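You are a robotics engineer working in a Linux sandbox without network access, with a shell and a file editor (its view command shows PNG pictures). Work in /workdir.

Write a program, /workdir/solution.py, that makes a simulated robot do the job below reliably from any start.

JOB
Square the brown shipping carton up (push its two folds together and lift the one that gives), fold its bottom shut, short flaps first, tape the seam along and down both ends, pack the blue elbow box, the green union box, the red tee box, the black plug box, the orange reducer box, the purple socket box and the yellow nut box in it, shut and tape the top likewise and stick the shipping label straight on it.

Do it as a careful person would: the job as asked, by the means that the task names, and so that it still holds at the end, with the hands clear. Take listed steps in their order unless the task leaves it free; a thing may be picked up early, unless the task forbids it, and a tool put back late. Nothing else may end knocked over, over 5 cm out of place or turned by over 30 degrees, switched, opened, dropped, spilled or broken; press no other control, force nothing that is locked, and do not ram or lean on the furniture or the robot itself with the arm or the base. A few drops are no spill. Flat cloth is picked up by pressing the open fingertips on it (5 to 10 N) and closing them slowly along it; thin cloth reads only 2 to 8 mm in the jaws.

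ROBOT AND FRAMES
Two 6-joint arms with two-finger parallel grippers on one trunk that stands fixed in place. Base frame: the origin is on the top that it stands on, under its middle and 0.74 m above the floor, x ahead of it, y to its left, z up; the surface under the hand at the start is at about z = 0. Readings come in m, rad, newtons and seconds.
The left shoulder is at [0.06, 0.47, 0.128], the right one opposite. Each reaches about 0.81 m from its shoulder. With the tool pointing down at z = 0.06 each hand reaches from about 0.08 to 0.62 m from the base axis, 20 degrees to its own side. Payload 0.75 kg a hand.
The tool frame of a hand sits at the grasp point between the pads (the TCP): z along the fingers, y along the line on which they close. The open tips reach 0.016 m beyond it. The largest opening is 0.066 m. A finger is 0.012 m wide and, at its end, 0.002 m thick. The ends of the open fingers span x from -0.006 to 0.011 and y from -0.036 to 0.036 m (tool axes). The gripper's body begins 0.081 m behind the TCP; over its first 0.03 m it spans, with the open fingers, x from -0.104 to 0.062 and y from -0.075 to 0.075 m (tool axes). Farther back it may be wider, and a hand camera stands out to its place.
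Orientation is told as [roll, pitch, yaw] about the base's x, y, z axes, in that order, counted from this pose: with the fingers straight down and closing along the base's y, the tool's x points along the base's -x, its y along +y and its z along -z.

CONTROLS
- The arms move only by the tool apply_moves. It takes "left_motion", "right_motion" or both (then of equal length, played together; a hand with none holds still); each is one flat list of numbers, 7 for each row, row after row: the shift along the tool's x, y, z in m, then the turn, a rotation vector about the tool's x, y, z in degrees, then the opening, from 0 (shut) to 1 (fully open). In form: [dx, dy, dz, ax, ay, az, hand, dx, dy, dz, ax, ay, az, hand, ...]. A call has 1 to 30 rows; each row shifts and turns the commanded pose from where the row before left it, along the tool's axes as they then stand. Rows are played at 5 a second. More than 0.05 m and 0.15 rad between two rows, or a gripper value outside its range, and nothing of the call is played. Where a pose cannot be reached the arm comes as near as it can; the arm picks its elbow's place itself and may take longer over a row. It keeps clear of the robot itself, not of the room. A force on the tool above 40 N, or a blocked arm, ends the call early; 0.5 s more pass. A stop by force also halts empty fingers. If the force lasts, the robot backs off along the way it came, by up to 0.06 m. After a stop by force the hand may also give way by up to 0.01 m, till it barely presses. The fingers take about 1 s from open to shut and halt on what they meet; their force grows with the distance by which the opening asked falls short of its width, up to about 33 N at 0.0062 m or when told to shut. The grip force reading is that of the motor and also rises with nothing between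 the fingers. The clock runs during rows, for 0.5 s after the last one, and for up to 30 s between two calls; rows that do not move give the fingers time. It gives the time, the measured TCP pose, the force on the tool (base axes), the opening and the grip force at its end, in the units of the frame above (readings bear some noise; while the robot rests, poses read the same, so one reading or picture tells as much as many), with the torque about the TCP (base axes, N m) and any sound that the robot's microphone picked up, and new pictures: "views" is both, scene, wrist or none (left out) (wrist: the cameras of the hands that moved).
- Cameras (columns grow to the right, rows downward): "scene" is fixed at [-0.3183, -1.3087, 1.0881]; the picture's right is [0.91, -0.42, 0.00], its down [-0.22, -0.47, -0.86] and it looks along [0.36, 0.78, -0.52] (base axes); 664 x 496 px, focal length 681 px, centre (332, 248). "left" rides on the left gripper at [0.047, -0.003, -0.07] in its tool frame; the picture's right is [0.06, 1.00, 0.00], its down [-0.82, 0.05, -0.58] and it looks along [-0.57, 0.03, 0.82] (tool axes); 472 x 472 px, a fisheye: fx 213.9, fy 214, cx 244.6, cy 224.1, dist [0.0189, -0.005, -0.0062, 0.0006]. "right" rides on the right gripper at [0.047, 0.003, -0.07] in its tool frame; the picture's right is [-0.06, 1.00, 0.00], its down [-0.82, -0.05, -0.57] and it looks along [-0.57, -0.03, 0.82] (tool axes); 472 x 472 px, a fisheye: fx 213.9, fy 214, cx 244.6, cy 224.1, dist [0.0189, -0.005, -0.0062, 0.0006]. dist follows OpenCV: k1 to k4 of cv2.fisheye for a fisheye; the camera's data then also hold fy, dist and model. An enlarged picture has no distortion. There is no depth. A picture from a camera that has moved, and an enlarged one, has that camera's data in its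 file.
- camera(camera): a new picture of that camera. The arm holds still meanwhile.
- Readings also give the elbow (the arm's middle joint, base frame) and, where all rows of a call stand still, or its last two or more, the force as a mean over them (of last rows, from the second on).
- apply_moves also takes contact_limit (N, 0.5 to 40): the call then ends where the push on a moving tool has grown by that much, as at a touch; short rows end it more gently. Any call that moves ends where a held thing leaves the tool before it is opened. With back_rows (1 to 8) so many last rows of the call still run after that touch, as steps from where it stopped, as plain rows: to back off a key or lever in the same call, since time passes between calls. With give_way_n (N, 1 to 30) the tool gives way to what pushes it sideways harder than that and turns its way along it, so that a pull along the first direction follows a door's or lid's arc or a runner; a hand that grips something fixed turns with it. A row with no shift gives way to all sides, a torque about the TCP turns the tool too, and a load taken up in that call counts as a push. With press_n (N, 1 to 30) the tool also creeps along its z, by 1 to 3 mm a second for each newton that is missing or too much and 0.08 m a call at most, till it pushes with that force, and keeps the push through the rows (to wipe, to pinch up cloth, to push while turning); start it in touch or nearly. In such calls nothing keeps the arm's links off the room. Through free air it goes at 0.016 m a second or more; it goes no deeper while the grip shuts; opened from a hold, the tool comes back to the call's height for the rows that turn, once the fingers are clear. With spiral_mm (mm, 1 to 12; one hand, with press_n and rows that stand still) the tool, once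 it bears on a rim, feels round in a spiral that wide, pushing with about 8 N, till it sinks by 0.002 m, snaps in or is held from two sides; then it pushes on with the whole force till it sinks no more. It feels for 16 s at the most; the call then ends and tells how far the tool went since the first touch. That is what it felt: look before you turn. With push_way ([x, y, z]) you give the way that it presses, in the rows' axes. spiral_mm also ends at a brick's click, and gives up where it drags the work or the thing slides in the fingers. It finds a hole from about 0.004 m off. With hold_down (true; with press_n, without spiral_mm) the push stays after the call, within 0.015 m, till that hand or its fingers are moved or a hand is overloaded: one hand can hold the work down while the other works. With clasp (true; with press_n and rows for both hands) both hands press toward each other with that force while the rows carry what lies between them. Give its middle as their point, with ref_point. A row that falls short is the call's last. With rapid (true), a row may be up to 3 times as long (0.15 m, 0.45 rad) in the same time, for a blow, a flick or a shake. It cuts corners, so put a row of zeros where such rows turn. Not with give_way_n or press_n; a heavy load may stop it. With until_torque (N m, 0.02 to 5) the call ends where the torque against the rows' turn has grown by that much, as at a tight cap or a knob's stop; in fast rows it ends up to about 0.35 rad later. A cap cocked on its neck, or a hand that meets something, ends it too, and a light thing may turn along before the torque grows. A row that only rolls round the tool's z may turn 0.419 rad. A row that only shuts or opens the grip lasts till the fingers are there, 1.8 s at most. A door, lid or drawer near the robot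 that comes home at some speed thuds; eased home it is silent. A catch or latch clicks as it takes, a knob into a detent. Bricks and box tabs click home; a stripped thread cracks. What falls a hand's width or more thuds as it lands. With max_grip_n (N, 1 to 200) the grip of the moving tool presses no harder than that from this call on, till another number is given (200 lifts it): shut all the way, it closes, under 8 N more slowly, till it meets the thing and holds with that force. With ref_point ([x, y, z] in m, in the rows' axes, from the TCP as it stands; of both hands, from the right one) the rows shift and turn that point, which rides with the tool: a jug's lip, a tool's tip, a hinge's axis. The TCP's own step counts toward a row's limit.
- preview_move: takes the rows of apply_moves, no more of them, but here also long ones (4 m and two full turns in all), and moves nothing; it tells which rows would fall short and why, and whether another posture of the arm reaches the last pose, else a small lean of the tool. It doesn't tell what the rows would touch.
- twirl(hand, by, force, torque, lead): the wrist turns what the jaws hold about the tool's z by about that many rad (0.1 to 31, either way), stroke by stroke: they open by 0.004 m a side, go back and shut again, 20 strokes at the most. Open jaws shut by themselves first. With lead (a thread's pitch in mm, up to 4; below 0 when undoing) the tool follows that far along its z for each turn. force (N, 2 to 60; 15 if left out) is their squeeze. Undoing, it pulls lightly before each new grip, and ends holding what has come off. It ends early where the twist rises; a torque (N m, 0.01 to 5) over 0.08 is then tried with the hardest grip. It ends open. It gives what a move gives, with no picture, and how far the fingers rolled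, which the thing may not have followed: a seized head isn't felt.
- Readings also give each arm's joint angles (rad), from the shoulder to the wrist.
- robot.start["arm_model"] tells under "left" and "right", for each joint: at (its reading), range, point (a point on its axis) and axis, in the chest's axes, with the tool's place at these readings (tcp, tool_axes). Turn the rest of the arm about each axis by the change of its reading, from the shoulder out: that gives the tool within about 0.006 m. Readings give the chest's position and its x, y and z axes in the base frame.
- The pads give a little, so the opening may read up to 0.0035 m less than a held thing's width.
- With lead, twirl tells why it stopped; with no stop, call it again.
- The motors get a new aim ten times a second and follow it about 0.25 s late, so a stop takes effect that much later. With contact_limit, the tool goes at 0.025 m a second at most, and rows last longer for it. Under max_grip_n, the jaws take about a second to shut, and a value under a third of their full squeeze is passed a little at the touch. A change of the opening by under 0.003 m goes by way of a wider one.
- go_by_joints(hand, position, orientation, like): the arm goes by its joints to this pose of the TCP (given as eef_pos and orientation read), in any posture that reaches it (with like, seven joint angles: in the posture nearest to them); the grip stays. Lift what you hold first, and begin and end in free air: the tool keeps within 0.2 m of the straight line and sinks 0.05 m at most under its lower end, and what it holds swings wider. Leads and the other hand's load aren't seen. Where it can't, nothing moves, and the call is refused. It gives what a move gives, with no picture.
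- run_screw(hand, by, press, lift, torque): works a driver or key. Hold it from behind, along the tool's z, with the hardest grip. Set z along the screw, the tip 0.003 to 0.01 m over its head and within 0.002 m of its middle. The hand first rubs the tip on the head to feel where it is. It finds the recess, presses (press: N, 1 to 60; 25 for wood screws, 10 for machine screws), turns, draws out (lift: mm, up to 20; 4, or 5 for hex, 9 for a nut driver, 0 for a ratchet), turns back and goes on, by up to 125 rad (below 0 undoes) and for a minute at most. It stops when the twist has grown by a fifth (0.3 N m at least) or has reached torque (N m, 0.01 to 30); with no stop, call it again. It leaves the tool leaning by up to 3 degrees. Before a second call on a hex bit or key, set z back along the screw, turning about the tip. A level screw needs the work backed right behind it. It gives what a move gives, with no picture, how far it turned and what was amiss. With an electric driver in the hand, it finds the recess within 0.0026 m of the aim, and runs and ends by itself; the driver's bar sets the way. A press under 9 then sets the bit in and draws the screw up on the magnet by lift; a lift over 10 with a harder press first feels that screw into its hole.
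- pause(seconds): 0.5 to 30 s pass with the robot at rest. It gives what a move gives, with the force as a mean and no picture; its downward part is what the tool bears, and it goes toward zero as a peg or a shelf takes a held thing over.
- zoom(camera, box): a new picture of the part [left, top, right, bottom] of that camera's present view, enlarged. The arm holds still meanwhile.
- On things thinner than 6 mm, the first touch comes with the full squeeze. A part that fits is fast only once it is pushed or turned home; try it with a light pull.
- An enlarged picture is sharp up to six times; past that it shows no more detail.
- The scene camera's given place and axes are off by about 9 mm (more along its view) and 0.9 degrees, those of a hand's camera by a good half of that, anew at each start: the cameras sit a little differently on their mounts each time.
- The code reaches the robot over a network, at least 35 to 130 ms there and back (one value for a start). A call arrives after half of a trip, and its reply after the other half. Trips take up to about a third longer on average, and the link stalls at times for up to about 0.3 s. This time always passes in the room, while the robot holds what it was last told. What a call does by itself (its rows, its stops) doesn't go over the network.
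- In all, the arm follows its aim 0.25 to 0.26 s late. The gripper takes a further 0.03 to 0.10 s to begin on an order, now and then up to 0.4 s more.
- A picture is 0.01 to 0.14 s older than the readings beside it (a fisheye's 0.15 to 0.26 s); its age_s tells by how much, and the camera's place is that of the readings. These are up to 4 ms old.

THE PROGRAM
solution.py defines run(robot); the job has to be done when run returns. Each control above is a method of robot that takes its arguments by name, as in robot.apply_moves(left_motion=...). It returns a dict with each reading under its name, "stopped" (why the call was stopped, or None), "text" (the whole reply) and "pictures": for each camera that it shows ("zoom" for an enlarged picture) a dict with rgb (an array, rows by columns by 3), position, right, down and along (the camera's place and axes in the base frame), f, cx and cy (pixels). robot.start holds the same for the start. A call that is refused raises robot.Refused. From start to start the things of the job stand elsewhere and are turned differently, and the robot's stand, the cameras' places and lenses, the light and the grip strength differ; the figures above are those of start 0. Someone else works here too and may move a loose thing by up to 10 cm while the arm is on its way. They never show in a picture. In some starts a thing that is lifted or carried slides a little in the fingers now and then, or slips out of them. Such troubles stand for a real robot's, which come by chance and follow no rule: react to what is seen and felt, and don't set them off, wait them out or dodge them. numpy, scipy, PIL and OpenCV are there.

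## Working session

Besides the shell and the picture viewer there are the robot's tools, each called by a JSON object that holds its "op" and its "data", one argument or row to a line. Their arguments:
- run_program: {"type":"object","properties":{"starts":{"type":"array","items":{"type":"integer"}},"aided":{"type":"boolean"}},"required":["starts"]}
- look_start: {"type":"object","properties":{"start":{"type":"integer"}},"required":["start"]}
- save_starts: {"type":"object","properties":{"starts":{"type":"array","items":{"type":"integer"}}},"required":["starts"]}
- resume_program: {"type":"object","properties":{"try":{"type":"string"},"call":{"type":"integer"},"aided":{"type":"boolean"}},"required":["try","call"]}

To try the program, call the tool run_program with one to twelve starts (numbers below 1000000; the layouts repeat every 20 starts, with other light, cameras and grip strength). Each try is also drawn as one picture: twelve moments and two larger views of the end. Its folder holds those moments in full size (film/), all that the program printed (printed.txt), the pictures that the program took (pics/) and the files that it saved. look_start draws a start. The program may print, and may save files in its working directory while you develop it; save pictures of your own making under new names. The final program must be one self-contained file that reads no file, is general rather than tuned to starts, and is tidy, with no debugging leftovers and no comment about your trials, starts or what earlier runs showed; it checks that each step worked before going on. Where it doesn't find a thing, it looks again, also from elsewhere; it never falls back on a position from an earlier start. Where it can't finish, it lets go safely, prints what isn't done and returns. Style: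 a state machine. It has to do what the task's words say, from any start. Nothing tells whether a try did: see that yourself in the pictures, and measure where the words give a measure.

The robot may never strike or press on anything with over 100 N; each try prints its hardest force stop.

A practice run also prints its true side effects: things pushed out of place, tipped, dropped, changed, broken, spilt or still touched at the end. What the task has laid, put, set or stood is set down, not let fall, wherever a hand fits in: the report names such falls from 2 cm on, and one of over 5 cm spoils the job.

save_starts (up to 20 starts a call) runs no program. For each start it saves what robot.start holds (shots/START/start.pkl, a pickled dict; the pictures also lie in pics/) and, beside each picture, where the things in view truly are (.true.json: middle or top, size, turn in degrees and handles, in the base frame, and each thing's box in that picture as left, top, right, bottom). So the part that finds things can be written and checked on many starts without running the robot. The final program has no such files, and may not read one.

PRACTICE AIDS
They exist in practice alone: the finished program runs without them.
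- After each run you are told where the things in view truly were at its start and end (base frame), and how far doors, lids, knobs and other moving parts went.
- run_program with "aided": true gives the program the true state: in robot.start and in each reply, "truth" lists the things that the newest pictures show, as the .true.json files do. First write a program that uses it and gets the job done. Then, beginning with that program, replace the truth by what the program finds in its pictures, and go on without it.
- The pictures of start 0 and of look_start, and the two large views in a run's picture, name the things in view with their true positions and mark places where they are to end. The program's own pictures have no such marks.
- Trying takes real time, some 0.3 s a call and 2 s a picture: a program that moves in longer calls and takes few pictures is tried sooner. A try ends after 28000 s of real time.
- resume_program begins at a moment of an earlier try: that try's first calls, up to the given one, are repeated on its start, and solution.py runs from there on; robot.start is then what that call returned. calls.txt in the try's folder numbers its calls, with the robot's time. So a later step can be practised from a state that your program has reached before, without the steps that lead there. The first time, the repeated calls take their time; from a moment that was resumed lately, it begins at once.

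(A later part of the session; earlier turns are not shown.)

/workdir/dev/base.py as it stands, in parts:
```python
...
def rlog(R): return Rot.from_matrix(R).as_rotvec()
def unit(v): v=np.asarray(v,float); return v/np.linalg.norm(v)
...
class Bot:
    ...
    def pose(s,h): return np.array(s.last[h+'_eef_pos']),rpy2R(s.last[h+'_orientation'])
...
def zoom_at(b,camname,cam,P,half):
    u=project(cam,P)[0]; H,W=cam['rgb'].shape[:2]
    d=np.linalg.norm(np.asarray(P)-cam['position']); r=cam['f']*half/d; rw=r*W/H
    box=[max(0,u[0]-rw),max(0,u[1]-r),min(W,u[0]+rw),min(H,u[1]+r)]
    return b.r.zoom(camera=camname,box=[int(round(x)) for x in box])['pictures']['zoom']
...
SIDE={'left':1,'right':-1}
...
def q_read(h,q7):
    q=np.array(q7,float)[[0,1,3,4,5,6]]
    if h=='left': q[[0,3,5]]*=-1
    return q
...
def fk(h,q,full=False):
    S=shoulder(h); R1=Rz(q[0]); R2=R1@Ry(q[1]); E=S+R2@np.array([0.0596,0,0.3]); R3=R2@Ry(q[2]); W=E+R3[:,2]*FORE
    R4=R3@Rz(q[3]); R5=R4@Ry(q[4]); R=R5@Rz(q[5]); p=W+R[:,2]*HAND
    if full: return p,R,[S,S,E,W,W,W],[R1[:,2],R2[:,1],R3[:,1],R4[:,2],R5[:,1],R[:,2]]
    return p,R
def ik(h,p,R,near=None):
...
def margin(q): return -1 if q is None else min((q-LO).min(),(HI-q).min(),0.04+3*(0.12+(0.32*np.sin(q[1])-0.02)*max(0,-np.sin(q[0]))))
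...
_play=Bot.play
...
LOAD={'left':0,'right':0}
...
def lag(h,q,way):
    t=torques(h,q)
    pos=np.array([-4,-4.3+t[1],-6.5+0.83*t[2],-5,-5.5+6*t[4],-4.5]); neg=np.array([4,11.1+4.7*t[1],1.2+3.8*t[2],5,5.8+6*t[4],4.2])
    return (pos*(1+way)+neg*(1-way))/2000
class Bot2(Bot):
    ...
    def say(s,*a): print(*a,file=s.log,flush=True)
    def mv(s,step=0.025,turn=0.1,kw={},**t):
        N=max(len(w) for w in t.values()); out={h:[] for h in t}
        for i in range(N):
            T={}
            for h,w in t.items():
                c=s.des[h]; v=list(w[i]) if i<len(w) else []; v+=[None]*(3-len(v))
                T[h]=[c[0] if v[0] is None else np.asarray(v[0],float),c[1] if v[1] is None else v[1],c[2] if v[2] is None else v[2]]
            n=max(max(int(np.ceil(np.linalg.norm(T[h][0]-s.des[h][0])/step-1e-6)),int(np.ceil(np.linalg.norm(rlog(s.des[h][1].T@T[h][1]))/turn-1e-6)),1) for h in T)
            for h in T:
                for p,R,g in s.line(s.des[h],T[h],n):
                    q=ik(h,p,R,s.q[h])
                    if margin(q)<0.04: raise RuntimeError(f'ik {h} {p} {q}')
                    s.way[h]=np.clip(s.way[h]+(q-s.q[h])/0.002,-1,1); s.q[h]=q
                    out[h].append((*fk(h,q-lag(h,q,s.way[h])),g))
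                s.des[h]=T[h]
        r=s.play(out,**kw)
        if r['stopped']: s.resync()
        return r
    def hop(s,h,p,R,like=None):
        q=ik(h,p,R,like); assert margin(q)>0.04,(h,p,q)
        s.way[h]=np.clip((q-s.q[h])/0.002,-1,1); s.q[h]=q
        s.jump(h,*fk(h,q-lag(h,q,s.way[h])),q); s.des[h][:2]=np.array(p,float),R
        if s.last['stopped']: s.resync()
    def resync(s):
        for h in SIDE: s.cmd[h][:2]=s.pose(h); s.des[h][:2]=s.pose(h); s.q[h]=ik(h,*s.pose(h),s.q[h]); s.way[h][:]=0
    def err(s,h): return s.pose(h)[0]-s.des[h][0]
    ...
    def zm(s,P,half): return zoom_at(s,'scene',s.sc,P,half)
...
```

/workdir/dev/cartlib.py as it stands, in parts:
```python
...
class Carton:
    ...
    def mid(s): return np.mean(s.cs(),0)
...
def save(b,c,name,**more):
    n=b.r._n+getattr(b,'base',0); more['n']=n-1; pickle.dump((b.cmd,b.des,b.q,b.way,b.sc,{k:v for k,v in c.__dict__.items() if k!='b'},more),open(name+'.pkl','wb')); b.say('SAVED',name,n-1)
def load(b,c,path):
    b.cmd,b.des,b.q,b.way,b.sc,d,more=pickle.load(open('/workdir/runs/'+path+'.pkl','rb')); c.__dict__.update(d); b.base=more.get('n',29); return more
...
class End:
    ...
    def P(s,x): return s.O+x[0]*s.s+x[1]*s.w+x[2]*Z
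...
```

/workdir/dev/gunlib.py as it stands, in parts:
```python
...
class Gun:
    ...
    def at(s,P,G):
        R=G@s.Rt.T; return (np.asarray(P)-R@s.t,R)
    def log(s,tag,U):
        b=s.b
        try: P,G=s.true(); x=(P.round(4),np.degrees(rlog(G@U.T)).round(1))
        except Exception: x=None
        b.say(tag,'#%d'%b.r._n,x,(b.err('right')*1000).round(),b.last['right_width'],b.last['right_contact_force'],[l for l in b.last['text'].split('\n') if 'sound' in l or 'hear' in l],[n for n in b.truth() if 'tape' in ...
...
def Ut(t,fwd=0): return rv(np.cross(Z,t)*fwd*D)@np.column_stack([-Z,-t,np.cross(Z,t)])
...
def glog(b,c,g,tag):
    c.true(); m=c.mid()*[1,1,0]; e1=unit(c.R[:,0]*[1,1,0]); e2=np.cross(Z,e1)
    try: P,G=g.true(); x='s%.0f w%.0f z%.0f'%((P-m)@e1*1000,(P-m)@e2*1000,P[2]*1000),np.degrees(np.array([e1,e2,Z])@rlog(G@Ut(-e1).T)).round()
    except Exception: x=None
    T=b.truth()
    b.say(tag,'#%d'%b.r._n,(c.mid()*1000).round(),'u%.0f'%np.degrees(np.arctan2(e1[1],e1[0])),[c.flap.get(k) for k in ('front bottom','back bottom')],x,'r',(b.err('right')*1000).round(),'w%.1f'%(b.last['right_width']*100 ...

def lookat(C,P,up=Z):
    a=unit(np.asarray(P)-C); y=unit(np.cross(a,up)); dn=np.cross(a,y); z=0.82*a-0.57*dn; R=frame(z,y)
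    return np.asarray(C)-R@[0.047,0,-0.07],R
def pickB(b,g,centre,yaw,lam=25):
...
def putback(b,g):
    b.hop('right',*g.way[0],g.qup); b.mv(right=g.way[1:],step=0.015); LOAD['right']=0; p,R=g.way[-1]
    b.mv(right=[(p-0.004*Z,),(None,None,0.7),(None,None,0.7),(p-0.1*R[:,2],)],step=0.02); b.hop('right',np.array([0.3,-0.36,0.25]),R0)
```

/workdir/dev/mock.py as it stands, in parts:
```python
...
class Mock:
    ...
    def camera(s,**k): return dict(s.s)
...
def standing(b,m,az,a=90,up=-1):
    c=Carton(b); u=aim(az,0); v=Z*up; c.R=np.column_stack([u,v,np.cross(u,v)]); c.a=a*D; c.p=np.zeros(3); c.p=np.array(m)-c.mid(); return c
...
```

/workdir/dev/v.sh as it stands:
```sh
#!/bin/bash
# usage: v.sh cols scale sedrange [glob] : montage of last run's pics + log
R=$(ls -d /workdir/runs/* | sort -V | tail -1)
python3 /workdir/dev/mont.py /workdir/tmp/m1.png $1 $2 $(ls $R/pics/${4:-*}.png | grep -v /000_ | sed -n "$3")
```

```bash
cd /workdir; cat dev/gunlib.py dev/e21.py; cat dev/l.sh dev/mont.py dev/mock.py
```

```text
ROLLER=np.array([0.1415,-0.0495,0]); GRIP=np.array([-0.05,-0.017,0])
def gunpose(g,Gexp):
    from scipy.optimize import least_squares
    h=np.array(g['handles'][0])-g['centre']
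    def res(w):
        G=rv(w)@Gexp
        ext=np.abs(G[2])@np.array(g['size'])
        return [*((G@[-0.093,-0.017,0]-h)/0.0005),(np.degrees(np.arccos(G[2,2]))-g['tilt'])/0.3,(ext-(g['foot_top_z'][1]-g['foot_top_z'][0]))/0.0005,
            np.hypot(G[0,0],G[1,0])*np.sin(np.arctan2(G[1,0],G[0,0])-g['yaw']*D)/0.005,*(w/0.3),w@Gexp[:,0]/0.02]
    return np.array(g['centre']),rv(least_squares(res,np.zeros(3)).x)@Gexp
class Gun:
    def __init__(s,b): s.b=b; s.Rt=R0.copy(); s.t=R0.T@(ROLLER-GRIP)
    def true(s):
        g=s.b.truth().get('red tape gun'); p,R=s.b.pose('right')
        c,G=gunpose(g,R@s.Rt); return c+G@ROLLER,G
    def learn(s):
        P,G=s.true(); p,R=s.b.pose('right'); s.Rt=R.T@G; s.t=R.T@(P-p)
    def at(s,P,G):
        R=G@s.Rt.T; return (np.asarray(P)-R@s.t,R)
    def log(s,tag,U):
        b=s.b
        try: P,G=s.true(); x=(P.round(4),np.degrees(rlog(G@U.T)).round(1))
        except Exception: x=None
        b.say(tag,'#%d'%b.r._n,x,(b.err('right')*1000).round(),b.last['right_width'],b.last['right_contact_force'],[l for l in b.last['text'].split('\n') if 'sound' in l or 'hear' in l],[n for n in b.truth() if 'tape' in n and 'gun' not in n])
    def pick(s,yawfix=-5,g=None):
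        b=s.b; g=g or b.truth(b.r.camera(camera='scene'))['red tape gun']; G=Rz((g['yaw']+yawfix)*D); c=np.array([*g['centre'][:2],0.029])
        R=G@R0; P=c+Rz(g['yaw']*D)@GRIP
        b.hop('right',P+0.1*Z,R)
        b.mv(right=[(P+0.05*Z,R,0.7),(P,R,0.7),(P,R,0),(P,R,0)])
        b.mv(right=[(P+0.03*Z,R),(P+0.1*Z,Rx(35*D)@Ry(10*D)@R)],step=0.02)
U=np.column_stack([-Z,[1,0,0],[0,-1,0]])

def Ut(t,fwd=0): return rv(np.cross(Z,t)*fwd*D)@np.column_stack([-Z,-t,np.cross(Z,t)])
def holdpose(m,e1,s,f,dz=0,r=0.055,pitch=40,zh=0.1777):
    w,z=arcpt(f,r,0.003); R=frame(e1*np.cos(pitch*D)-Z*np.sin(pitch*D),np.cross(Z,e1))
    return (tip(m+(s-0.112)*e1+(zh+z+dz+0.004)*Z,R),R,min(1,(2*(0.077-w)-0.003)/0.066))
def glog(b,c,g,tag):
    c.true(); m=c.mid()*[1,1,0]; e1=unit(c.R[:,0]*[1,1,0]); e2=np.cross(Z,e1)
    try: P,G=g.true(); x='s%.0f w%.0f z%.0f'%((P-m)@e1*1000,(P-m)@e2*1000,P[2]*1000),np.degrees(np.array([e1,e2,Z])@rlog(G@Ut(-e1).T)).round()
    except Exception: x=None
    T=b.truth()
    b.say(tag,'#%d'%b.r._n,(c.mid()*1000).round(),'u%.0f'%np.degrees(np.arctan2(e1[1],e1[0])),[c.flap.get(k) for k in ('front bottom','back bottom')],x,'r',(b.err('right')*1000).round(),'w%.1f'%(b.last['right_width']*1000),'l',(b.err('left')*1000).round(),[l for l in b.last['text'].split('\n') if not l.startswith(('left','right','chest','time'))],[n for n in T if 'tape' in n and 'gun' not in n])

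def lookat(C,P,up=Z):
    a=unit(np.asarray(P)-C); y=unit(np.cross(a,up)); dn=np.cross(a,y); z=0.82*a-0.57*dn; R=frame(z,y)
    return np.asarray(C)-R@[0.047,0,-0.07],R
def pickB(b,g,centre,yaw,lam=25):
    G=Rz(yaw*D); grip=np.array([-0.053,-0.017,0]); P=np.array([*centre[:2],0.029])+G@grip; R=G@Ry(lam*D)@R0@FLIP
    q=ik('right',P,R); q[5]=np.clip(q[5],-2.99,2.99); sg=np.sign(q[5]); R1=fk('right',q)[1]; b.say('pick q',q,np.degrees(rlog(R1@R.T)))
    g.Rt=R.T@G; g.t=R.T@G@(ROLLER-grip); R=R1
    b.mv(right=[(None,None,0.7)]); b.hop('right',P-0.1*R[:,2],R,q)
    b.mv(right=[(P-0.04*R[:,2],R,0.7),(P,R,0.7),(P,R,0),(P,R,0)]); LOAD['right']=0.35
    Rr=max((rv(G[:,0]*k*40*D)@Ry(8*D)@R for k in (1,-1)),key=lambda M:margin(ik('right',P+0.06*Z,M,q))*(sg*ik('right',P+0.06*Z,M,q)[5]>0))
    g.way=[(P+0.15*Z,Rr),(P+0.06*Z,Rr),(P+0.004*Z,R)]; g.qup=ik('right',*g.way[0],q)
    b.mv(right=g.way[::-1],step=0.015)
def stroke(b,c,g,top):
    m=c.mid()*[1,1,0]; e1=unit(c.R[:,0]*[1,1,0]); e2=np.cross(Z,e1); t=-e1; zt=top+0.012
    def go(*P,step=0.008):
        b.mv(right=[g.at(m+s*e1+(zt+z)*Z,Ut(t,f)) for s,z,f in P],step=step,turn=0.07); glog(b,c,g,P[-1])
    b.hop('right',*g.at(m+0.19*e1+(zt+0.06)*Z,Ut(t)),np.array([0.6,0,2,0,-0.7,0])); b.say(b.q['right'])
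    H=lambda f,dz=0:holdpose(m,e1,0.11,f,dz,pitch=60,zh=top-0.002)
    b.mv(left=[(None,None,1)]); b.hop('left',*H(51,0.05)[:2])
    b.mv(left=[H(51,0.01),H(51),H(70),H(90),H(90,-0.012)],step=0.008); c.log('held','scene'); glog(b,c,g,'hover'); g.learn()
    go((0.16,0,0),(0.15,-0.052,0),step=0.02); g.learn(); save(b,c,'pre',g=(g.Rt,g.t,g.way,g.qup))
    go((0.126,-0.052,0),(0.104,-0.052,0)); go((0.106,-0.02,0)); go((0.112,-0.006,0)); go((0.112,0.003,0),(0.10,0,0),(0.075,-0.012,0)); b.zm(m+0.1*e1+(top-0.03)*Z,0.1)
    b.mv(left=[H(90,0.02),H(90,0.05)],step=0.02)
    A=m+0.02*e1+0.058*e2+top*Z; R=frame(aim(-100,45),e1); mg,F,q=best('left',[(tip(A+0.06*Z+0.04*e2,R),R),(tip(A,R),R)]); R=R@F
    b.hop('left',tip(A+0.06*Z+0.06*e2,R),R,q); b.mv(left=[(None,None,0)])
    go((-0.08,-0.012,0))
    b.mv(left=[(tip(A+0.02*Z,R),),(tip(A-0.014*Z,R),)],step=0.012); c.log('anchor','scene'); save(b,c,'anchor',g=(g.Rt,g.t,g.way,g.qup))
    go((-0.105,-0.012,15)); go((-0.114,-0.008,35)); go((-0.116,-0.012,50)); go((-0.114,-0.03,58)); go((-0.112,-0.07,58))
    for f in (50,42,34,26):
        go((-0.112,-0.07,f))
        if 'snap' in b.last['text']: break
    go((-0.16,-0.06,40),(-0.16,0.04,20),(-0.05,0.1,0),step=0.02)
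    b.mv(left=[(tip(A+0.06*Z,R),)]); b.hop('left',*lookat(np.array([0.3,0.28,0.28]),m-0.114*e1+(top-0.13)*Z))
    cam=b.r.camera(camera='left')['pictures']['left']; zoom_at(b,'left',cam,m-0.114*e1+(top-0.02)*Z,0.1)
def putback(b,g):
    b.hop('right',*g.way[0],g.qup); b.mv(right=g.way[1:],step=0.015); LOAD['right']=0; p,R=g.way[-1]
    b.mv(right=[(p-0.004*Z,),(None,None,0.7),(None,None,0.7),(p-0.1*R[:,2],)],step=0.02); b.hop('right',np.array([0.3,-0.36,0.25]),R0)
def run(robot):
    b=Bot2(robot); c=Carton(b); load(b,c,'033_start4/long'); c.log('','scene'); g=Gun(b)
    b.mv(right=[(b.des['right'][0]+0.04*Z,None,0.7)],left=[(b.des['left'][0]+0.04*Z,None,1)])
    b.hop('right',np.array([0.33,-0.4,0.25]),R0)
    pickB(b,g,[0.375,-0.471],-7); stroke(b,c,g,0.1797); putback(b,g); b.zm(c.mid()+0.05*Z,0.15); save(b,c,'taped')
#!/bin/bash
# l.sh cols scale sedrange [glob]: last run's log + montage
R=$(ls -d /workdir/runs/* | sort -V | tail -1); basename $R; sed 's/array//g' $R/log.txt | cut -c1-${W:-190}; /workdir/dev/v.sh ${1:-4} ${2:-0.7} ${3:-1,20p} "$4" 2>/dev/null
import sys
from PIL import Image, ImageDraw
def mont(files,out,cols,scale=1.0,crop=None,labels=None):
    ims=[Image.open(f).convert('RGB') if isinstance(f,str) else Image.fromarray(f) for f in files]
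    if crop: ims=[i.crop(crop) for i in ims]
    ims=[i.resize((int(i.width*scale),int(i.height*scale)),Image.LANCZOS) for i in ims]
    w=max(i.width for i in ims);h=max(i.height for i in ims)
    rows=(len(ims)+cols-1)//cols
    M=Image.new('RGB',(w*cols,h*rows))
    for k,i in enumerate(ims):
        d=ImageDraw.Draw(i)
        t=labels[k] if labels else (files[k][-28:] if isinstance(files[k],str) else str(k))
        d.rectangle((0,0,6*len(t)+4,12),fill=(0,0,0)); d.text((2,0),t,fill=(255,255,0))
        M.paste(i,((k%cols)*w,(k//cols)*h))
    M.save(out)
if __name__=='__main__':
    mont(sys.argv[4:],sys.argv[1],int(sys.argv[2]),float(sys.argv[3]))
import pickle,sys,os
os.chdir('/workdir/tmp')
src=open('/workdir/solution.py').read(); exec(src)
class Mock:
    def __init__(s):
        s.start=pickle.load(open('/workdir/shots/4/start.pkl','rb')); s.s=dict(s.start); s.s['truth']=[]; s.s['stopped']=None; s.s['text']=''; s._n=0
    def set(s,h,p,R,like=None):
        q=ik(h,p,R,q_read(h,like or s.s[h+'_joint angles'])); s.s[h+'_eef_pos']=list(p); s.s[h+'_orientation']=list(R2rpy(R)); s.s[h+'_joint angles']=q_write(h,q)
    def apply_moves(s,**k):
        for h in SIDE:
            m=k.get(h+'_motion')
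            for r in np.reshape(m or [],(-1,7)):
                p,R=np.array(s.s[h+'_eef_pos']),rpy2R(s.s[h+'_orientation']); s.set(h,p+R@r[:3],R@rv(r[3:6]*D))
        s._n+=1; return dict(s.s)
    def go_by_joints(s,hand,position,orientation,like): s.set(hand,np.array(position),rpy2R(orientation),like); return dict(s.s)
    def camera(s,**k): return dict(s.s)
    pause=camera
def standing(b,m,az,a=90,up=-1):
    c=Carton(b); u=aim(az,0); v=Z*up; c.R=np.column_stack([u,v,np.cross(u,v)]); c.a=a*D; c.p=np.zeros(3); c.p=np.array(m)-c.mid(); return c
Carton.true=lambda s,look=None:s
Carton.log=lambda s,*a:None
Bot2.say=lambda s,*a:print(*a)
```

{"op": "resume_program", "data": {
  "try": "033_start4",
  "call": 63,
  "aided": true
}}

```text
start 4: the program crashed; ended at 163 s after 8 calls; force stops 0; side effects: oc gun is still touched; picture: runs/044_start4/film.png
truly, at the start (base frame, m): brown shipping carton middle [0.308, 0.052, 0.002], turned -83.0 degrees; blue elbow box middle [0.357, 0.365, 0.018], turned 173.0 degrees; brown shipping carton inside top [0.263, 0.047, 0.079], turned -83.0 degrees; green union box middle [0.259, 0.45, 0.018], turned -59.0 degrees; red tee box middle [0.125, 0.249, 0.018], turned -162.0 degrees; black plug box middle [0.062, 0.328, 0.018], turned -2.0 degrees; orange reducer box middle [0.221, 0.338, 0.018], turned -26.0 degrees; purple socket box middle [0.484, 0.371, 0.018], turned -23.0 degrees; yellow nut box middle [0.349, 0.243, 0.018], turned 74.0 degrees; shipping label middle [0.102, -0.268, 0.075], turned -58.0 degrees; red tape gun middle [0.375, -0.471, 0.029], turned -7.0 degrees; label feeder middle [0.124, -0.254, 0.038], turned -58.0 degrees; brown shipping carton right wall middle [0.329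, -0.132, 0.004], turned to 2.0 degrees (shut 90.0, open 0.0); brown shipping carton right top flap middle [0.413, -0.122, 0.004], turned to -0.0 degrees (shut 90.0, open 0.0); brown shipping carton right bottom flap middle [0.245, -0.141, 0.004], turned to -0.0 degrees (shut 90.0, open 0.0); brown shipping carton back wall middle [0.325, -0.097, 0.011], turned to 178.0 degrees (shut 90.0, open 0.0)
truly, at the end (base frame, m): brown shipping carton middle [0.253, -0.075, 0.127], turned -50.0 degrees; blue elbow box middle [0.357, 0.365, 0.018], turned 173.0 degrees; brown shipping carton inside top [0.312, -0.025, 0.171], turned -50.0 degrees; green union box middle [0.259, 0.45, 0.018], turned -59.0 degrees; red tee box middle [0.125, 0.249, 0.018], turned -162.0 degrees; black plug box middle [0.062, 0.328, 0.018], turned -2.0 degrees; orange reducer box middle [0.221, 0.338, 0.018], turned -26.0 degrees; purple socket box middle [0.484, 0.371, 0.018], turned -23.0 degrees; yellow nut box middle [0.349, 0.243, 0.018], turned 74.0 degrees; shipping label middle [0.102, -0.268, 0.075], turned -58.0 degrees; red tape gun middle [0.366, -0.493, 0.148], turned -19.0 degrees; brown shipping carton back bottom flap middle [0.347, 0.005, 0.201], turned to 51.7 degrees (shut 90.0, open 0.0); brown shipping carton front bottom flap middle [0.276, -0.055, 0.201], turned to 51.7 degrees (shut 90.0, open 0.0); brown shipping carton left bottom flap middle [0.264, 0.031, 0.175], turned to 87.1 degrees (shut 90.0, open 0.0); brown shipping carton right bottom flap middle [0.359, -0.082, 0.175], turned to 87.1 degrees (shut 90.0, open 0.0); brown shipping carton back wall middle [0.37, 0.024, 0.127], turned to 90.1 degrees (shut 90.0, open 0.0)
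truly, parts that move: brown shipping carton right wall turns from 90 (shut) to 0 (open) degrees: 2 at the start, 2 to 2 on the way, 2 at the end; brown shipping carton right top flap turns from 90 (shut) to 0 (open) degrees: -0 at the start, -0 to -0 on the way, -0 at the end; brown shipping carton right bottom flap turns from 90 (shut) to 0 (open) degrees: -0 at the start, -0 to 87.1 on the way, 87.1 at the end; brown shipping carton back wall turns from 90 (shut) to 0 (open) degrees: 178 at the start, 90.1 to 178 on the way, 90.1 at the end; brown shipping carton back bottom flap turns from 90 (shut) to 0 (open) degrees: 51.7 at the start, 51.7 to 51.7 on the way, 51.7 at the end; brown shipping carton front bottom flap turns from 90 (shut) to 0 (open) degrees: 51.7 at the start, 51.7 to 51.7 on the way, 51.7 at the end; brown shipping carton left bottom flap turns from 90 (shut) to 0 (open) degrees: 87.1 at the start, 87.1 to 87.1 on the way, 87.1 at the end; brown shipping carton left wall turns from 90 (shut) to 0 (open) degrees: 89.9 at the start, 89.9 to 89.9 on the way, 89.9 at the end
Traceback (most recent call last):
  File "solution.py", line 413, in run
    pickB(b,g,[0.375,-0.471],-7); stroke(b,c,g,0.1797); putback(b,g); b.zm(c.mid()+0.05*Z,0.15); save(b,c,'taped')
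                                  ~~~~~~^^^^^^^^^^^^^^
  File "solution.py", line 388, in stroke
    b.hop('right',*g.at(m+0.19*e1+(zt+0.06)*Z,Ut(t)),np.array([0.6,0,2,0,-0.7,0])); b.say(b.q['right'])
    ~~~~~^^^^^^^^^^^^^^^^^^^^^^^^^^^^^^^^^^^^^^^^^^^^^^^^^^^^^^^^^^^^^^^^^^^^^^^^^
  File "solution.py", line 155, in hop
    s.jump(h,*fk(h,q-lag(h,q,s.way[h])),q); s.des[h][:2]=np.array(p,float),R
    ~~~~~~^^^^^^^^^^^^^^^^^^^^^^^^^^^^^^^^
  File "solution.py", line 108, in _jump
    s.last=s.r.go_by_joints(hand=h,position=[float(x) for x in p],orientation=[float(x) for x in R2rpy(R)],like=[float(x) for x in q_write(h,q)])
           ~~~~~~~~~~~~~~~~^^^^^^^^^^^^^^^^^^^^^^^^^^^^^^^^^^^^^^^^^^^^^^^^^^^^^^^^^^^^^^^^^^^^^^^^^^^^^^^^^^^^^^^^^^^^^^^^^^^^^^^^^^^^^^^^^^^^^^
Refused: it found no way there; nothing moved
```

View /workdir/runs/044_start4/film.png

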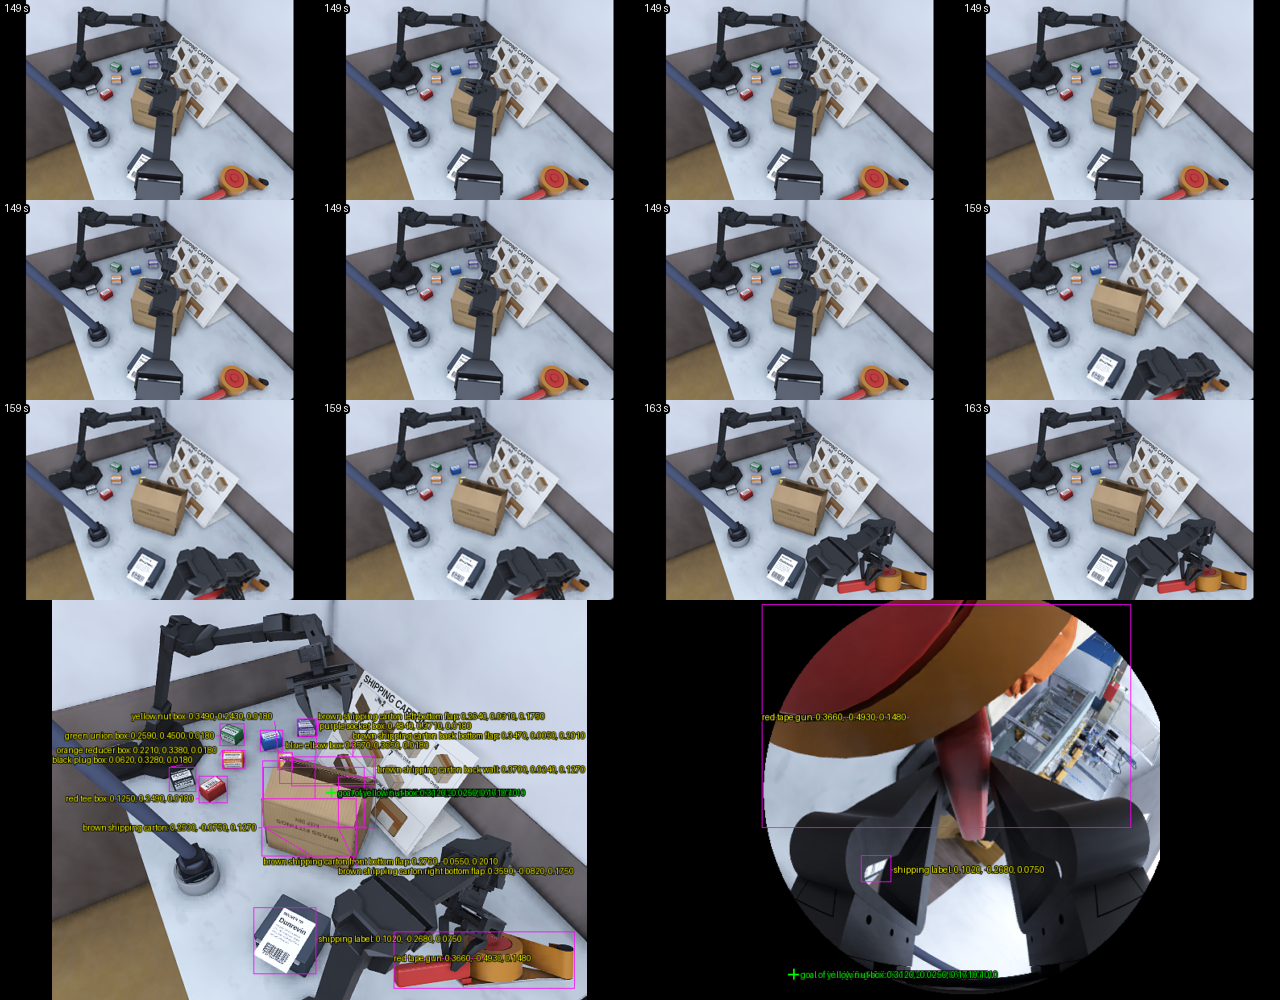

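```bash
cd /workdir; cat >> dev/base.py <<'EOF'
def jrows(h,qs,step=0.04,turn=0.12):
    out=[]
    for a,c in zip(qs,qs[1:]):
        legs=[a,c]
        if a[4]*c[4]<0:
            t=a[4]/(a[4]-c[4]); m=a+(c-a)*t; e=np.eye(6)[4]*np.sign(a[4]); legs=[a,m+min(0.2,abs(a[4]))*e,m-min(0.2,abs(c[4]))*e,c]
        for u,v in zip(legs,legs[1:]):
            n=1
            while True:
                Q=[u+(v-u)*k/n for k in range(n+1)]; F=[fk(h,q) for q in Q]
                if all(np.linalg.norm(f[0]-g[0])<step and np.linalg.norm(rlog(f[1].T@g[1]))<turn for f,g in zip(F,F[1:])) and np.abs(v-u).max()/n<0.16: break
                n+=1
            out+=Q[1:]
    return out
def _jgo(s,h,qs,**kw):
    out=[]
    for q in jrows(h,[s.q[h]]+list(qs),**kw):
        s.way[h]=np.clip(s.way[h]+(q-s.q[h])/0.002,-1,1); s.q[h]=q; out.append((*fk(h,q-lag(h,q,s.way[h])),s.des[h][2]))
    s.des[h][:2]=fk(h,s.q[h]); r=_play(s,{h:out})
    if r['stopped']: s.resync()
    s.say('jgo',h,len(out),(q_read(h,r[h+'_joint angles'])-s.q[h]).round(2),r['stopped'] or '')
Bot2.jgo=_jgo
def _hop2(s,h,p,R,like=None):
    q=ik(h,p,R,like); assert margin(q)>0.04,(h,p,q); s.jgo(h,[q])
Bot2.hop2=_hop2
EOF
sed -i "s/b.hop('right',\*g.at(m+0.19/b.hop2('right',*g.at(m+0.19/; s/b.hop('right',\*g.way\[0\],g.qup)/b.hop2('right',*g.way[0],g.qup)/" dev/gunlib.py
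cat dev/base.py dev/cartlib.py dev/gunlib.py dev/e21.py > solution.py
cat > tmp/t.py <<'EOF'
exec(open('/workdir/dev/mock.py').read())
b=Bot2(Mock()); c=standing(b,(0.312,-0.025,0.127),-50); g=Gun(b)
pickB(b,g,[0.375,-0.471],-7)
m=c.mid()*[1,1,0]; e1=unit(c.R[:,0]*[1,1,0]); t=-e1
q=ik('right',*g.at(m+0.19*e1+(0.25)*Z,Ut(t)),np.array([0.6,0,2,0,-0.7,0])); print(b.q['right'],q)
for qq in jrows('right',[b.q['right'],q])[::3]:
    p,R=fk('right',qq); G=R@g.Rt; print(qq.round(2),p.round(3),(p+R@g.t).round(3),G[2].round(2))
EOF
python3 tmp/t.py
```

```text
pick q [-0.063   0.2086  2.0882  0.0261  1.2805 -2.99  ] [-2.5333  0.311  -5.4734]
[ 0.218   0.1744  1.7635 -0.3819  2.0073 -2.4917] [ 0.5529 -0.162   1.9806 -0.2053 -0.6986  0.2199]
[ 0.23  0.16  1.77 -0.38  1.93 -2.41] [ 0.329 -0.478  0.17 ] [ 0.506 -0.558  0.206] [ 0.07 -0.68  0.73]
[ 0.26  0.13  1.79 -0.36  1.71 -2.16] [ 0.359 -0.463  0.149] [ 0.508 -0.557  0.239] [ 0.37 -0.57  0.74]
[ 0.29  0.1   1.81 -0.34  1.48 -1.91] [ 0.392 -0.441  0.138] [ 0.494 -0.555  0.262] [ 0.58 -0.34  0.74]
[ 0.32  0.07  1.83 -0.33  1.25 -1.65] [ 0.425 -0.413  0.136] [ 0.472 -0.55   0.269] [ 0.67 -0.05  0.74]
[ 0.35  0.04  1.85 -0.31  1.03 -1.4 ] [ 0.456 -0.38   0.144] [ 0.449 -0.541  0.258] [0.63 0.24 0.74]
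[ 0.38  0.01  1.87 -0.29  0.8  -1.15] [ 0.482 -0.345  0.164] [ 0.43  -0.521  0.233] [0.44 0.49 0.75]
[ 0.41 -0.02  1.89 -0.28  0.58 -0.9 ] [ 0.501 -0.308  0.192] [ 0.421 -0.488  0.202] [0.16 0.64 0.75]
[ 0.45 -0.05  1.91 -0.26  0.35 -0.65] [ 0.512 -0.274  0.23 ] [ 0.42  -0.439  0.174] [-0.18  0.66  0.73]
[ 0.47 -0.08  1.92 -0.25  0.1  -0.48] [ 0.519 -0.245  0.276] [ 0.439 -0.387  0.165] [-0.47  0.63  0.62]
[ 0.47 -0.08  1.92 -0.25 -0.2  -0.48] [ 0.524 -0.226  0.332] [ 0.487 -0.352  0.186] [-0.64  0.66  0.39]
[ 0.5  -0.11  1.95 -0.23 -0.39 -0.22] [ 0.503 -0.209  0.375] [ 0.477 -0.282  0.194] [-0.86  0.43  0.28]
[ 0.53 -0.14  1.97 -0.22 -0.57  0.04] [ 0.476 -0.198  0.418] [ 0.456 -0.212  0.222] [-0.98  0.17  0.12]
```

{"op": "resume_program", "data": {
  "try": "033_start4",
  "call": 63,
  "aided": true
}}

```text
start 4: the program crashed; ended at 221 s after 36 calls; force stops 0; side effects: order carton back bottom is still touched; oc gun is still touched; picture: runs/045_start4/film.png
truly, at the start (base frame, m): brown shipping carton middle [0.308, 0.052, 0.002], turned -83.0 degrees; blue elbow box middle [0.357, 0.365, 0.018], turned 173.0 degrees; brown shipping carton inside top [0.263, 0.047, 0.079], turned -83.0 degrees; green union box middle [0.259, 0.45, 0.018], turned -59.0 degrees; red tee box middle [0.125, 0.249, 0.018], turned -162.0 degrees; black plug box middle [0.062, 0.328, 0.018], turned -2.0 degrees; orange reducer box middle [0.221, 0.338, 0.018], turned -26.0 degrees; purple socket box middle [0.484, 0.371, 0.018], turned -23.0 degrees; yellow nut box middle [0.349, 0.243, 0.018], turned 74.0 degrees; shipping label middle [0.102, -0.268, 0.075], turned -58.0 degrees; red tape gun middle [0.375, -0.471, 0.029], turned -7.0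 degrees; label feeder middle [0.124, -0.254, 0.038], turned -58.0 degrees; brown shipping carton right wall middle [0.329, -0.132, 0.004], turned to 2.0 degrees (shut 90.0, open 0.0); brown shipping carton right top flap middle [0.413, -0.122, 0.004], turned to -0.0 degrees (shut 90.0, open 0.0); brown shipping carton right bottom flap middle [0.245, -0.141, 0.004], turned to -0.0 degrees (shut 90.0, open 0.0); brown shipping carton back wall middle [0.325, -0.097, 0.011], turned to 178.0 degrees (shut 90.0, open 0.0)
truly, at the end (base frame, m): brown shipping carton middle [0.252, -0.076, 0.126], turned -50.0 degrees; blue elbow box middle [0.357, 0.365, 0.018], turned 173.0 degrees; brown shipping carton inside top [0.31, -0.026, 0.171], turned -50.0 degrees; green union box middle [0.259, 0.45, 0.018], turned -59.0 degrees; red tee box middle [0.125, 0.249, 0.018], turned -162.0 degrees; black plug box middle [0.062, 0.328, 0.018], turned -2.0 degrees; orange reducer box middle [0.221, 0.338, 0.018], turned -26.0 degrees; shipping label middle [0.102, -0.268, 0.075], turned -58.0 degrees; brown shipping carton back bottom flap middle [0.34, -0.001, 0.177], turned to 90.3 degrees (shut 90.0, open 0.0); brown shipping carton back wall middle [0.369, 0.023, 0.126], turned to 90.1 degrees (shut 90.0, open 0.0); red tape gun middle [0.31, -0.017, 0.422], turned 174.0 degrees; brown shipping carton right bottom flap middle [0.358, -0.083, 0.173], turned to 90.0 degrees (shut 90.0, open 0.0); brown shipping carton front bottom flap middle [0.281, -0.051, 0.177], turned to 90.2 degrees (shut 90.0, open 0.0); brown shipping carton left bottom flap middle [0.263, 0.03, 0.173], turned to 90.0 degrees (shut 90.0, open 0.0); brown shipping carton right wall middle [0.383,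 -0.112, 0.126], turned to 89.9 degrees (shut 90.0, open 0.0); brown shipping carton back top flap middle [0.368, 0.022, 0.038], turned to 2.6 degrees (shut 90.0, open 0.0)
truly, parts that move: brown shipping carton right wall turns from 90 (shut) to 0 (open) degrees: 2 at the start, 2 to 89.9 on the way, 89.9 at the end; brown shipping carton right top flap turns from 90 (shut) to 0 (open) degrees: -0 at the start, -0 to -0 on the way, -0 at the end; brown shipping carton right bottom flap turns from 90 (shut) to 0 (open) degrees: -0 at the start, -0 to 90 on the way, 90 at the end; brown shipping carton back wall turns from 90 (shut) to 0 (open) degrees: 178 at the start, 90.1 to 178 on the way, 90.1 at the end; brown shipping carton back bottom flap turns from 90 (shut) to 0 (open) degrees: 51.7 at the start, 51.7 to 90.3 on the way, 90.3 at the end; brown shipping carton front bottom flap turns from 90 (shut) to 0 (open) degrees: 51.7 at the start, 51.7 to 90.3 on the way, 90.2 at the end; brown shipping carton left bottom flap turns from 90 (shut) to 0 (open) degrees: 87.1 at the start, 87.1 to 90 on the way, 90 at the end; brown shipping carton left wall turns from 90 (shut) to 0 (open) degrees: 89.9 at the start, 89.9 to 89.9 on the way, 89.9 at the end
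Traceback (most recent call last):
  File "solution.py", line 438, in run
    pickB(b,g,[0.375,-0.471],-7); stroke(b,c,g,0.1797); putback(b,g); b.zm(c.mid()+0.05*Z,0.15); save(b,c,'taped')
                                  ~~~~~~^^^^^^^^^^^^^^
  File "solution.py", line 429, in stroke
    b.mv(left=[(tip(A+0.06*Z,R),)]); b.hop('left',*lookat(np.array([0.3,0.28,0.28]),m-0.114*e1+(top-0.13)*Z))
    ~~~~^^^^^^^^^^^^^^^^^^^^^^^^^^^
  File "solution.py", line 149, in mv
    r=s.play(out,**kw)
  File "solution.py", line 104, in _p
    def _p(s,ways,**kw): _check(s,ways); return _play(s,ways,**kw)
                                                ~~~~~^^^^^^^^^^^^^
  File "solution.py", line 33, in play
    s.last=s.r.apply_moves(views='none',**a,**kw)
           ~~~~~~~~~~~~~~~^^^^^^^^^^^^^^^^^^^^^^^
Refused: row 1 steps farther than a row can; nothing moved
```

```bash
cd /workdir; W=260 dev/l.sh 3 0.8 '2,13p'
```

```text
045_start4
 #2 mid [312 -25 127] u-50/-0 v [ 0.  0. -1.] a90 bB51 fB51 lB87 rB87 | l[ 2  2 -2] F[-15  12  -8] r[0 0 0] F[ 1  1 -9] 
pick q [-0.063   0.2086  2.0882  0.0261  1.2805 -2.99  ] [-2.5333  0.311  -5.4734]
jgo right 36 [0.   0.01 0.01 0.01 0.   0.  ] 
[ 0.5507 -0.1623  1.975  -0.2141 -0.694   0.2296]
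held #14 mid [309 -28 126] u-50/0 v [-0. -0. -1.] a90 bB89 fB88 lB89 rB89 | l[-1 -3 12] F[ 2 -4 14] r[ 0  1 -6] F[ 9  7 -4] 
hover #14 [309. -28. 126.] u-50 [88.6, 89.3] ('s191 w21 z249', ([ 5.,  5., -1.])) r [-0.  1. -6.] w21.8 l [-1. -3. 12.] [] []
(0.15, -0.052, 0) #15 [309. -28. 126.] u-50 [89.5, 90.0] ('s150 w4 z134', ([-1.,  1.,  0.])) r [ 2. -1. -4.] w21.8 l [-1. -3. 11.] [] []
SAVED pre 77
(0.104, -0.052, 0) #16 [309. -28. 126.] u-50 [89.6, 90.1] ('s126 w5 z136', ([-1., -4., -2.])) r [ 6. -4. -1.] w21.9 l [-1. -3. 11.] ['heard: rip'] []
(0.106, -0.02, 0) #17 [309. -28. 126.] u-50 [89.7, 90.1] ('s126 w5 z165', ([-1., -4., -1.])) r [ 6. -3. -3.] w21.9 l [-1. -3. 11.] ['heard: rip'] []
(0.112, -0.006, 0) #18 [309. -28. 126.] u-50 [89.7, 90.1] ('s116 w4 z185', ([-0.,  0.,  0.])) r [ 3. -1. -1.] w21.9 l [-1. -3. 10.] [] []
(0.075, -0.012, 0) #19 [309. -27. 126.] u-50 [90.2, 90.3] ('s76 w5 z190', ([ 1.,  1., -0.])) r [ 1. -5. 12.] w21.7 l [-2. -3. 10.] ['heard: rip'] []
(-0.08, -0.012, 0) #24 [309. -27. 126.] u-50 [90.3, 90.3] ('s-83 w6 z191', ([-0.,  1., -0.])) r [ 1. -4. 13.] w21.7 l [ 2.  1. -0.] ['heard: rip, rip, rip'] []
anchor #26 mid [308 -28 126] u-50/-0 v [ 0.  0. -1.] a90 bB90 fB90 lB90 rB90 | l[ 3 -4 19] F[11 -8 21] r[ 1 -3 13] F[  0 -11   3] 
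SAVED anchor 88
(-0.105, -0.012, 15) #27 [308. -28. 126.] u-50 [90.3, 90.3] ('s-101 w6 z190', ([ -1., -16.,  -0.])) r [ 1. -5. 18.] w21.7 l [ 2. -4. 19.] ['heard: rip'] []
(-0.114, -0.008, 35) #28 [308. -28. 126.] u-50 [90.3, 90.3] ('s-105 w6 z191', ([ -1., -38.,  -1.])) r [-0. -3. 15.] w21.7 l [ 2. -4. 19.] [] []
(-0.116, -0.012, 50) #29 [308. -28. 126.] u-50 [90.3, 90.3] ('s-104 w5 z192', ([ -1., -55.,  -0.])) r [-3. -0. 13.] w22.0 l [ 2. -4. 19.] [] []
(-0.114, -0.03, 58) #30 [308. -28. 126.] u-50 [90.3, 90.3] ('s-93 w6 z192', ([ -1., -69.,  -1.])) r [-3.  0. 14.] w23.2 l [ 1. -4. 19.] [] []
(-0.112, -0.07, 58) #31 [308. -28. 126.] u-50 [90.3, 90.3] ('s-70 w16 z192', ([  4., -83.,  -2.])) r [-5.  0. 10.] w27.1 l [ 1. -4. 19.] ['heard: rip'] []
(-0.112, -0.07, 50) #32 [308. -28. 126.] u-50 [90.3, 90.3] ('s-60 w17 z192', ([  4., -74.,  -3.])) r [-3. -2. 19.] w27.4 l [ 1. -4. 19.] [] []
(-0.112, -0.07, 42) #33 [308. -28. 126.] u-50 [90.3, 90.3] ('s-51 w16 z192', ([  5., -67.,  -4.])) r [-4. -3. 24.] w27.4 l [ 1. -4. 19.] [] []
(-0.112, -0.07, 34) #34 [308. -28. 126.] u-50 [90.3, 90.3] ('s-44 w17 z193', ([  6., -59.,  -5.])) r [-6. -4. 31.] w27.4 l [ 1. -4. 19.] [] []
(-0.112, -0.07, 26) #35 [308. -28. 126.] u-50 [90.3, 90.3] ('s-38 w17 z192', ([  6., -51.,  -5.])) r [-7. -7. 38.] w27.4 l [ 1. -4. 19.] [] []
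(-0.05, 0.1, 0) #36 [310. -26. 126.] u-50 [90.2, 90.3] ('s-64 w1 z283', ([-2.,  2.,  0.])) r [ 2.  3. -6.] w21.8 l [ 1. -4. 19.] ['heard: snap'] []
```

View /workdir/runs/045_start4/film.png

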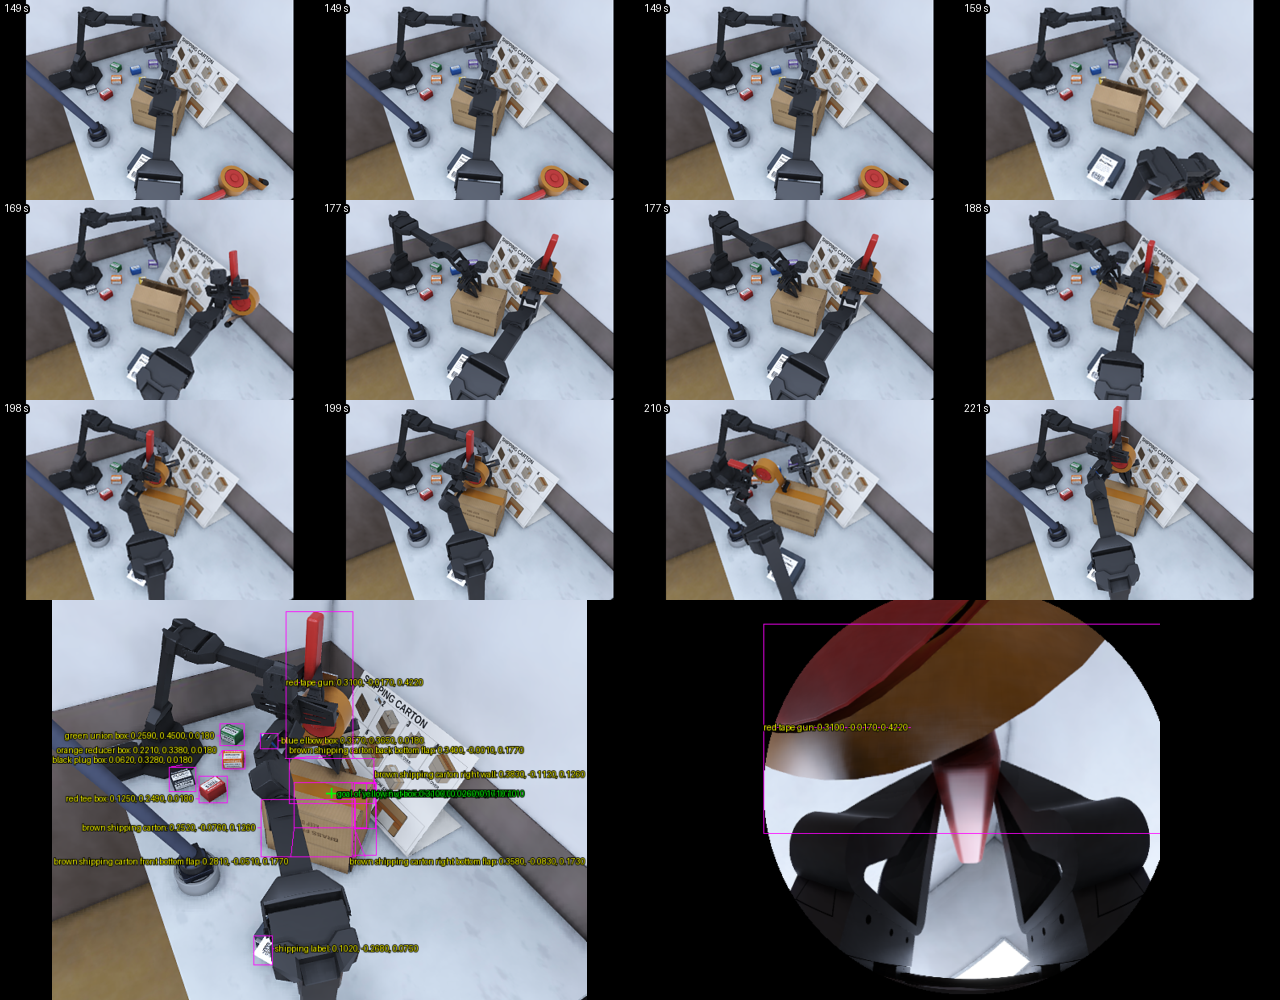

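```bash
cd /workdir; cat > dev/e22.py <<'EOF'
def run(robot):
    b=Bot2(robot); c=Carton(b); more=load(b,c,'045_start4/anchor'); g=Gun(b); g.Rt,g.t,g.way,g.qup=more['g']; LOAD['right']=0.35; c.log('','scene'); top=0.1797
    m=c.mid()*[1,1,0]; e1=unit(c.R[:,0]*[1,1,0]); e2=np.cross(Z,e1); t=-e1; zt=top+0.012
    def go(*P,step=0.008):
        b.mv(right=[g.at(m+s*e1+(zt+z)*Z,Ut(t,f)) for s,z,f in P],step=step,turn=0.07); glog(b,c,g,P[-1])
    go((-0.105,-0.012,12)); go((-0.12,-0.011,18)); go((-0.127,-0.013,28)); go((-0.125,-0.016,42)); go((-0.116,-0.022,55)); go((-0.11,-0.04,56)); go((-0.11,-0.07,56))
    for f in (50,42,34,26):
        go((-0.11,-0.07,f))
        if 'snap' in b.last['text']: break
    go((-0.16,-0.06,40),(-0.16,0.04,20),(-0.05,0.1,0),step=0.02)
    b.hop2('right',*g.way[0],g.qup)
    b.mv(left=[(b.des['left'][0]+0.07*Z,)]); b.hop('left',*lookat(np.array([0.3,0.28,0.28]),m-0.114*e1+(top-0.13)*Z))
    cam=b.r.camera(camera='left')['pictures']['left']; zoom_at(b,'left',cam,m-0.114*e1+(top-0.02)*Z,0.1)
    putback(b,g); b.zm(c.mid()+0.05*Z,0.15); c.log('end','scene'); save(b,c,'taped')
EOF
python3 - <<'EOF'
import re
s=open('/workdir/dev/base.py').read()
s=s.replace("""        for h in SIDE: s.cmd[h][:2]=s.pose(h); s.des""","""        for h in SIDE: s.cmd[h][:2]=s.pose(h); s.des""")
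open('/workdir/dev/base.py','w').write(s)
EOF
cat dev/base.py dev/cartlib.py dev/gunlib.py dev/e22.py > solution.py; sed -n 160,166p runs/045_start4/log.txt; python3 - <<'EOF'
import pickle,numpy as np
d=pickle.load(open('/workdir/runs/045_start4/anchor.pkl','rb')); print(d[0]['left'],d[1]['left'],d[2])
EOF
```

```text
[array([0.36936491, 0.00621143, 0.17823097]), array([[ 0.60897367,  0.78383653, -0.12145522],
       [ 0.50673004, -0.50225698, -0.70068723],
       [-0.61022597,  0.36515506, -0.70305479]]), 0] [array([0.37094436, 0.00787946, 0.17701371]), array([[ 0.60595884,  0.78596249, -0.1227878 ],
       [ 0.51166111, -0.50326907, -0.69636424],
       [-0.60911148,  0.35914232, -0.70710678]]), 0] {'left': array([-0.76655746,  0.40232062,  1.37830149, -0.76647194,  1.00838964,
        1.81755324]), 'right': array([ 1.38170942,  0.11507477,  1.83884984,  0.75428442, -0.96247164,
       -0.81455505])}
```

```bash
cd /workdir; sed -i "s/b.mv(left=\[(b.des\['left'\]\[0\]+0.07\*Z,)\])/b.mv(left=[(b.des['left'][0]+0.07*Z,)],step=0.015)/" dev/e22.py; sed -i 's/def mv(s,step=0.025/def mv(s,step=0.02/; s/def jrows(h,qs,step=0.04,turn=0.12)/def jrows(h,qs,step=0.025,turn=0.11)/' dev/base.py; cat dev/base.py dev/cartlib.py dev/gunlib.py dev/e22.py > solution.py
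```

```text
(no output)
```

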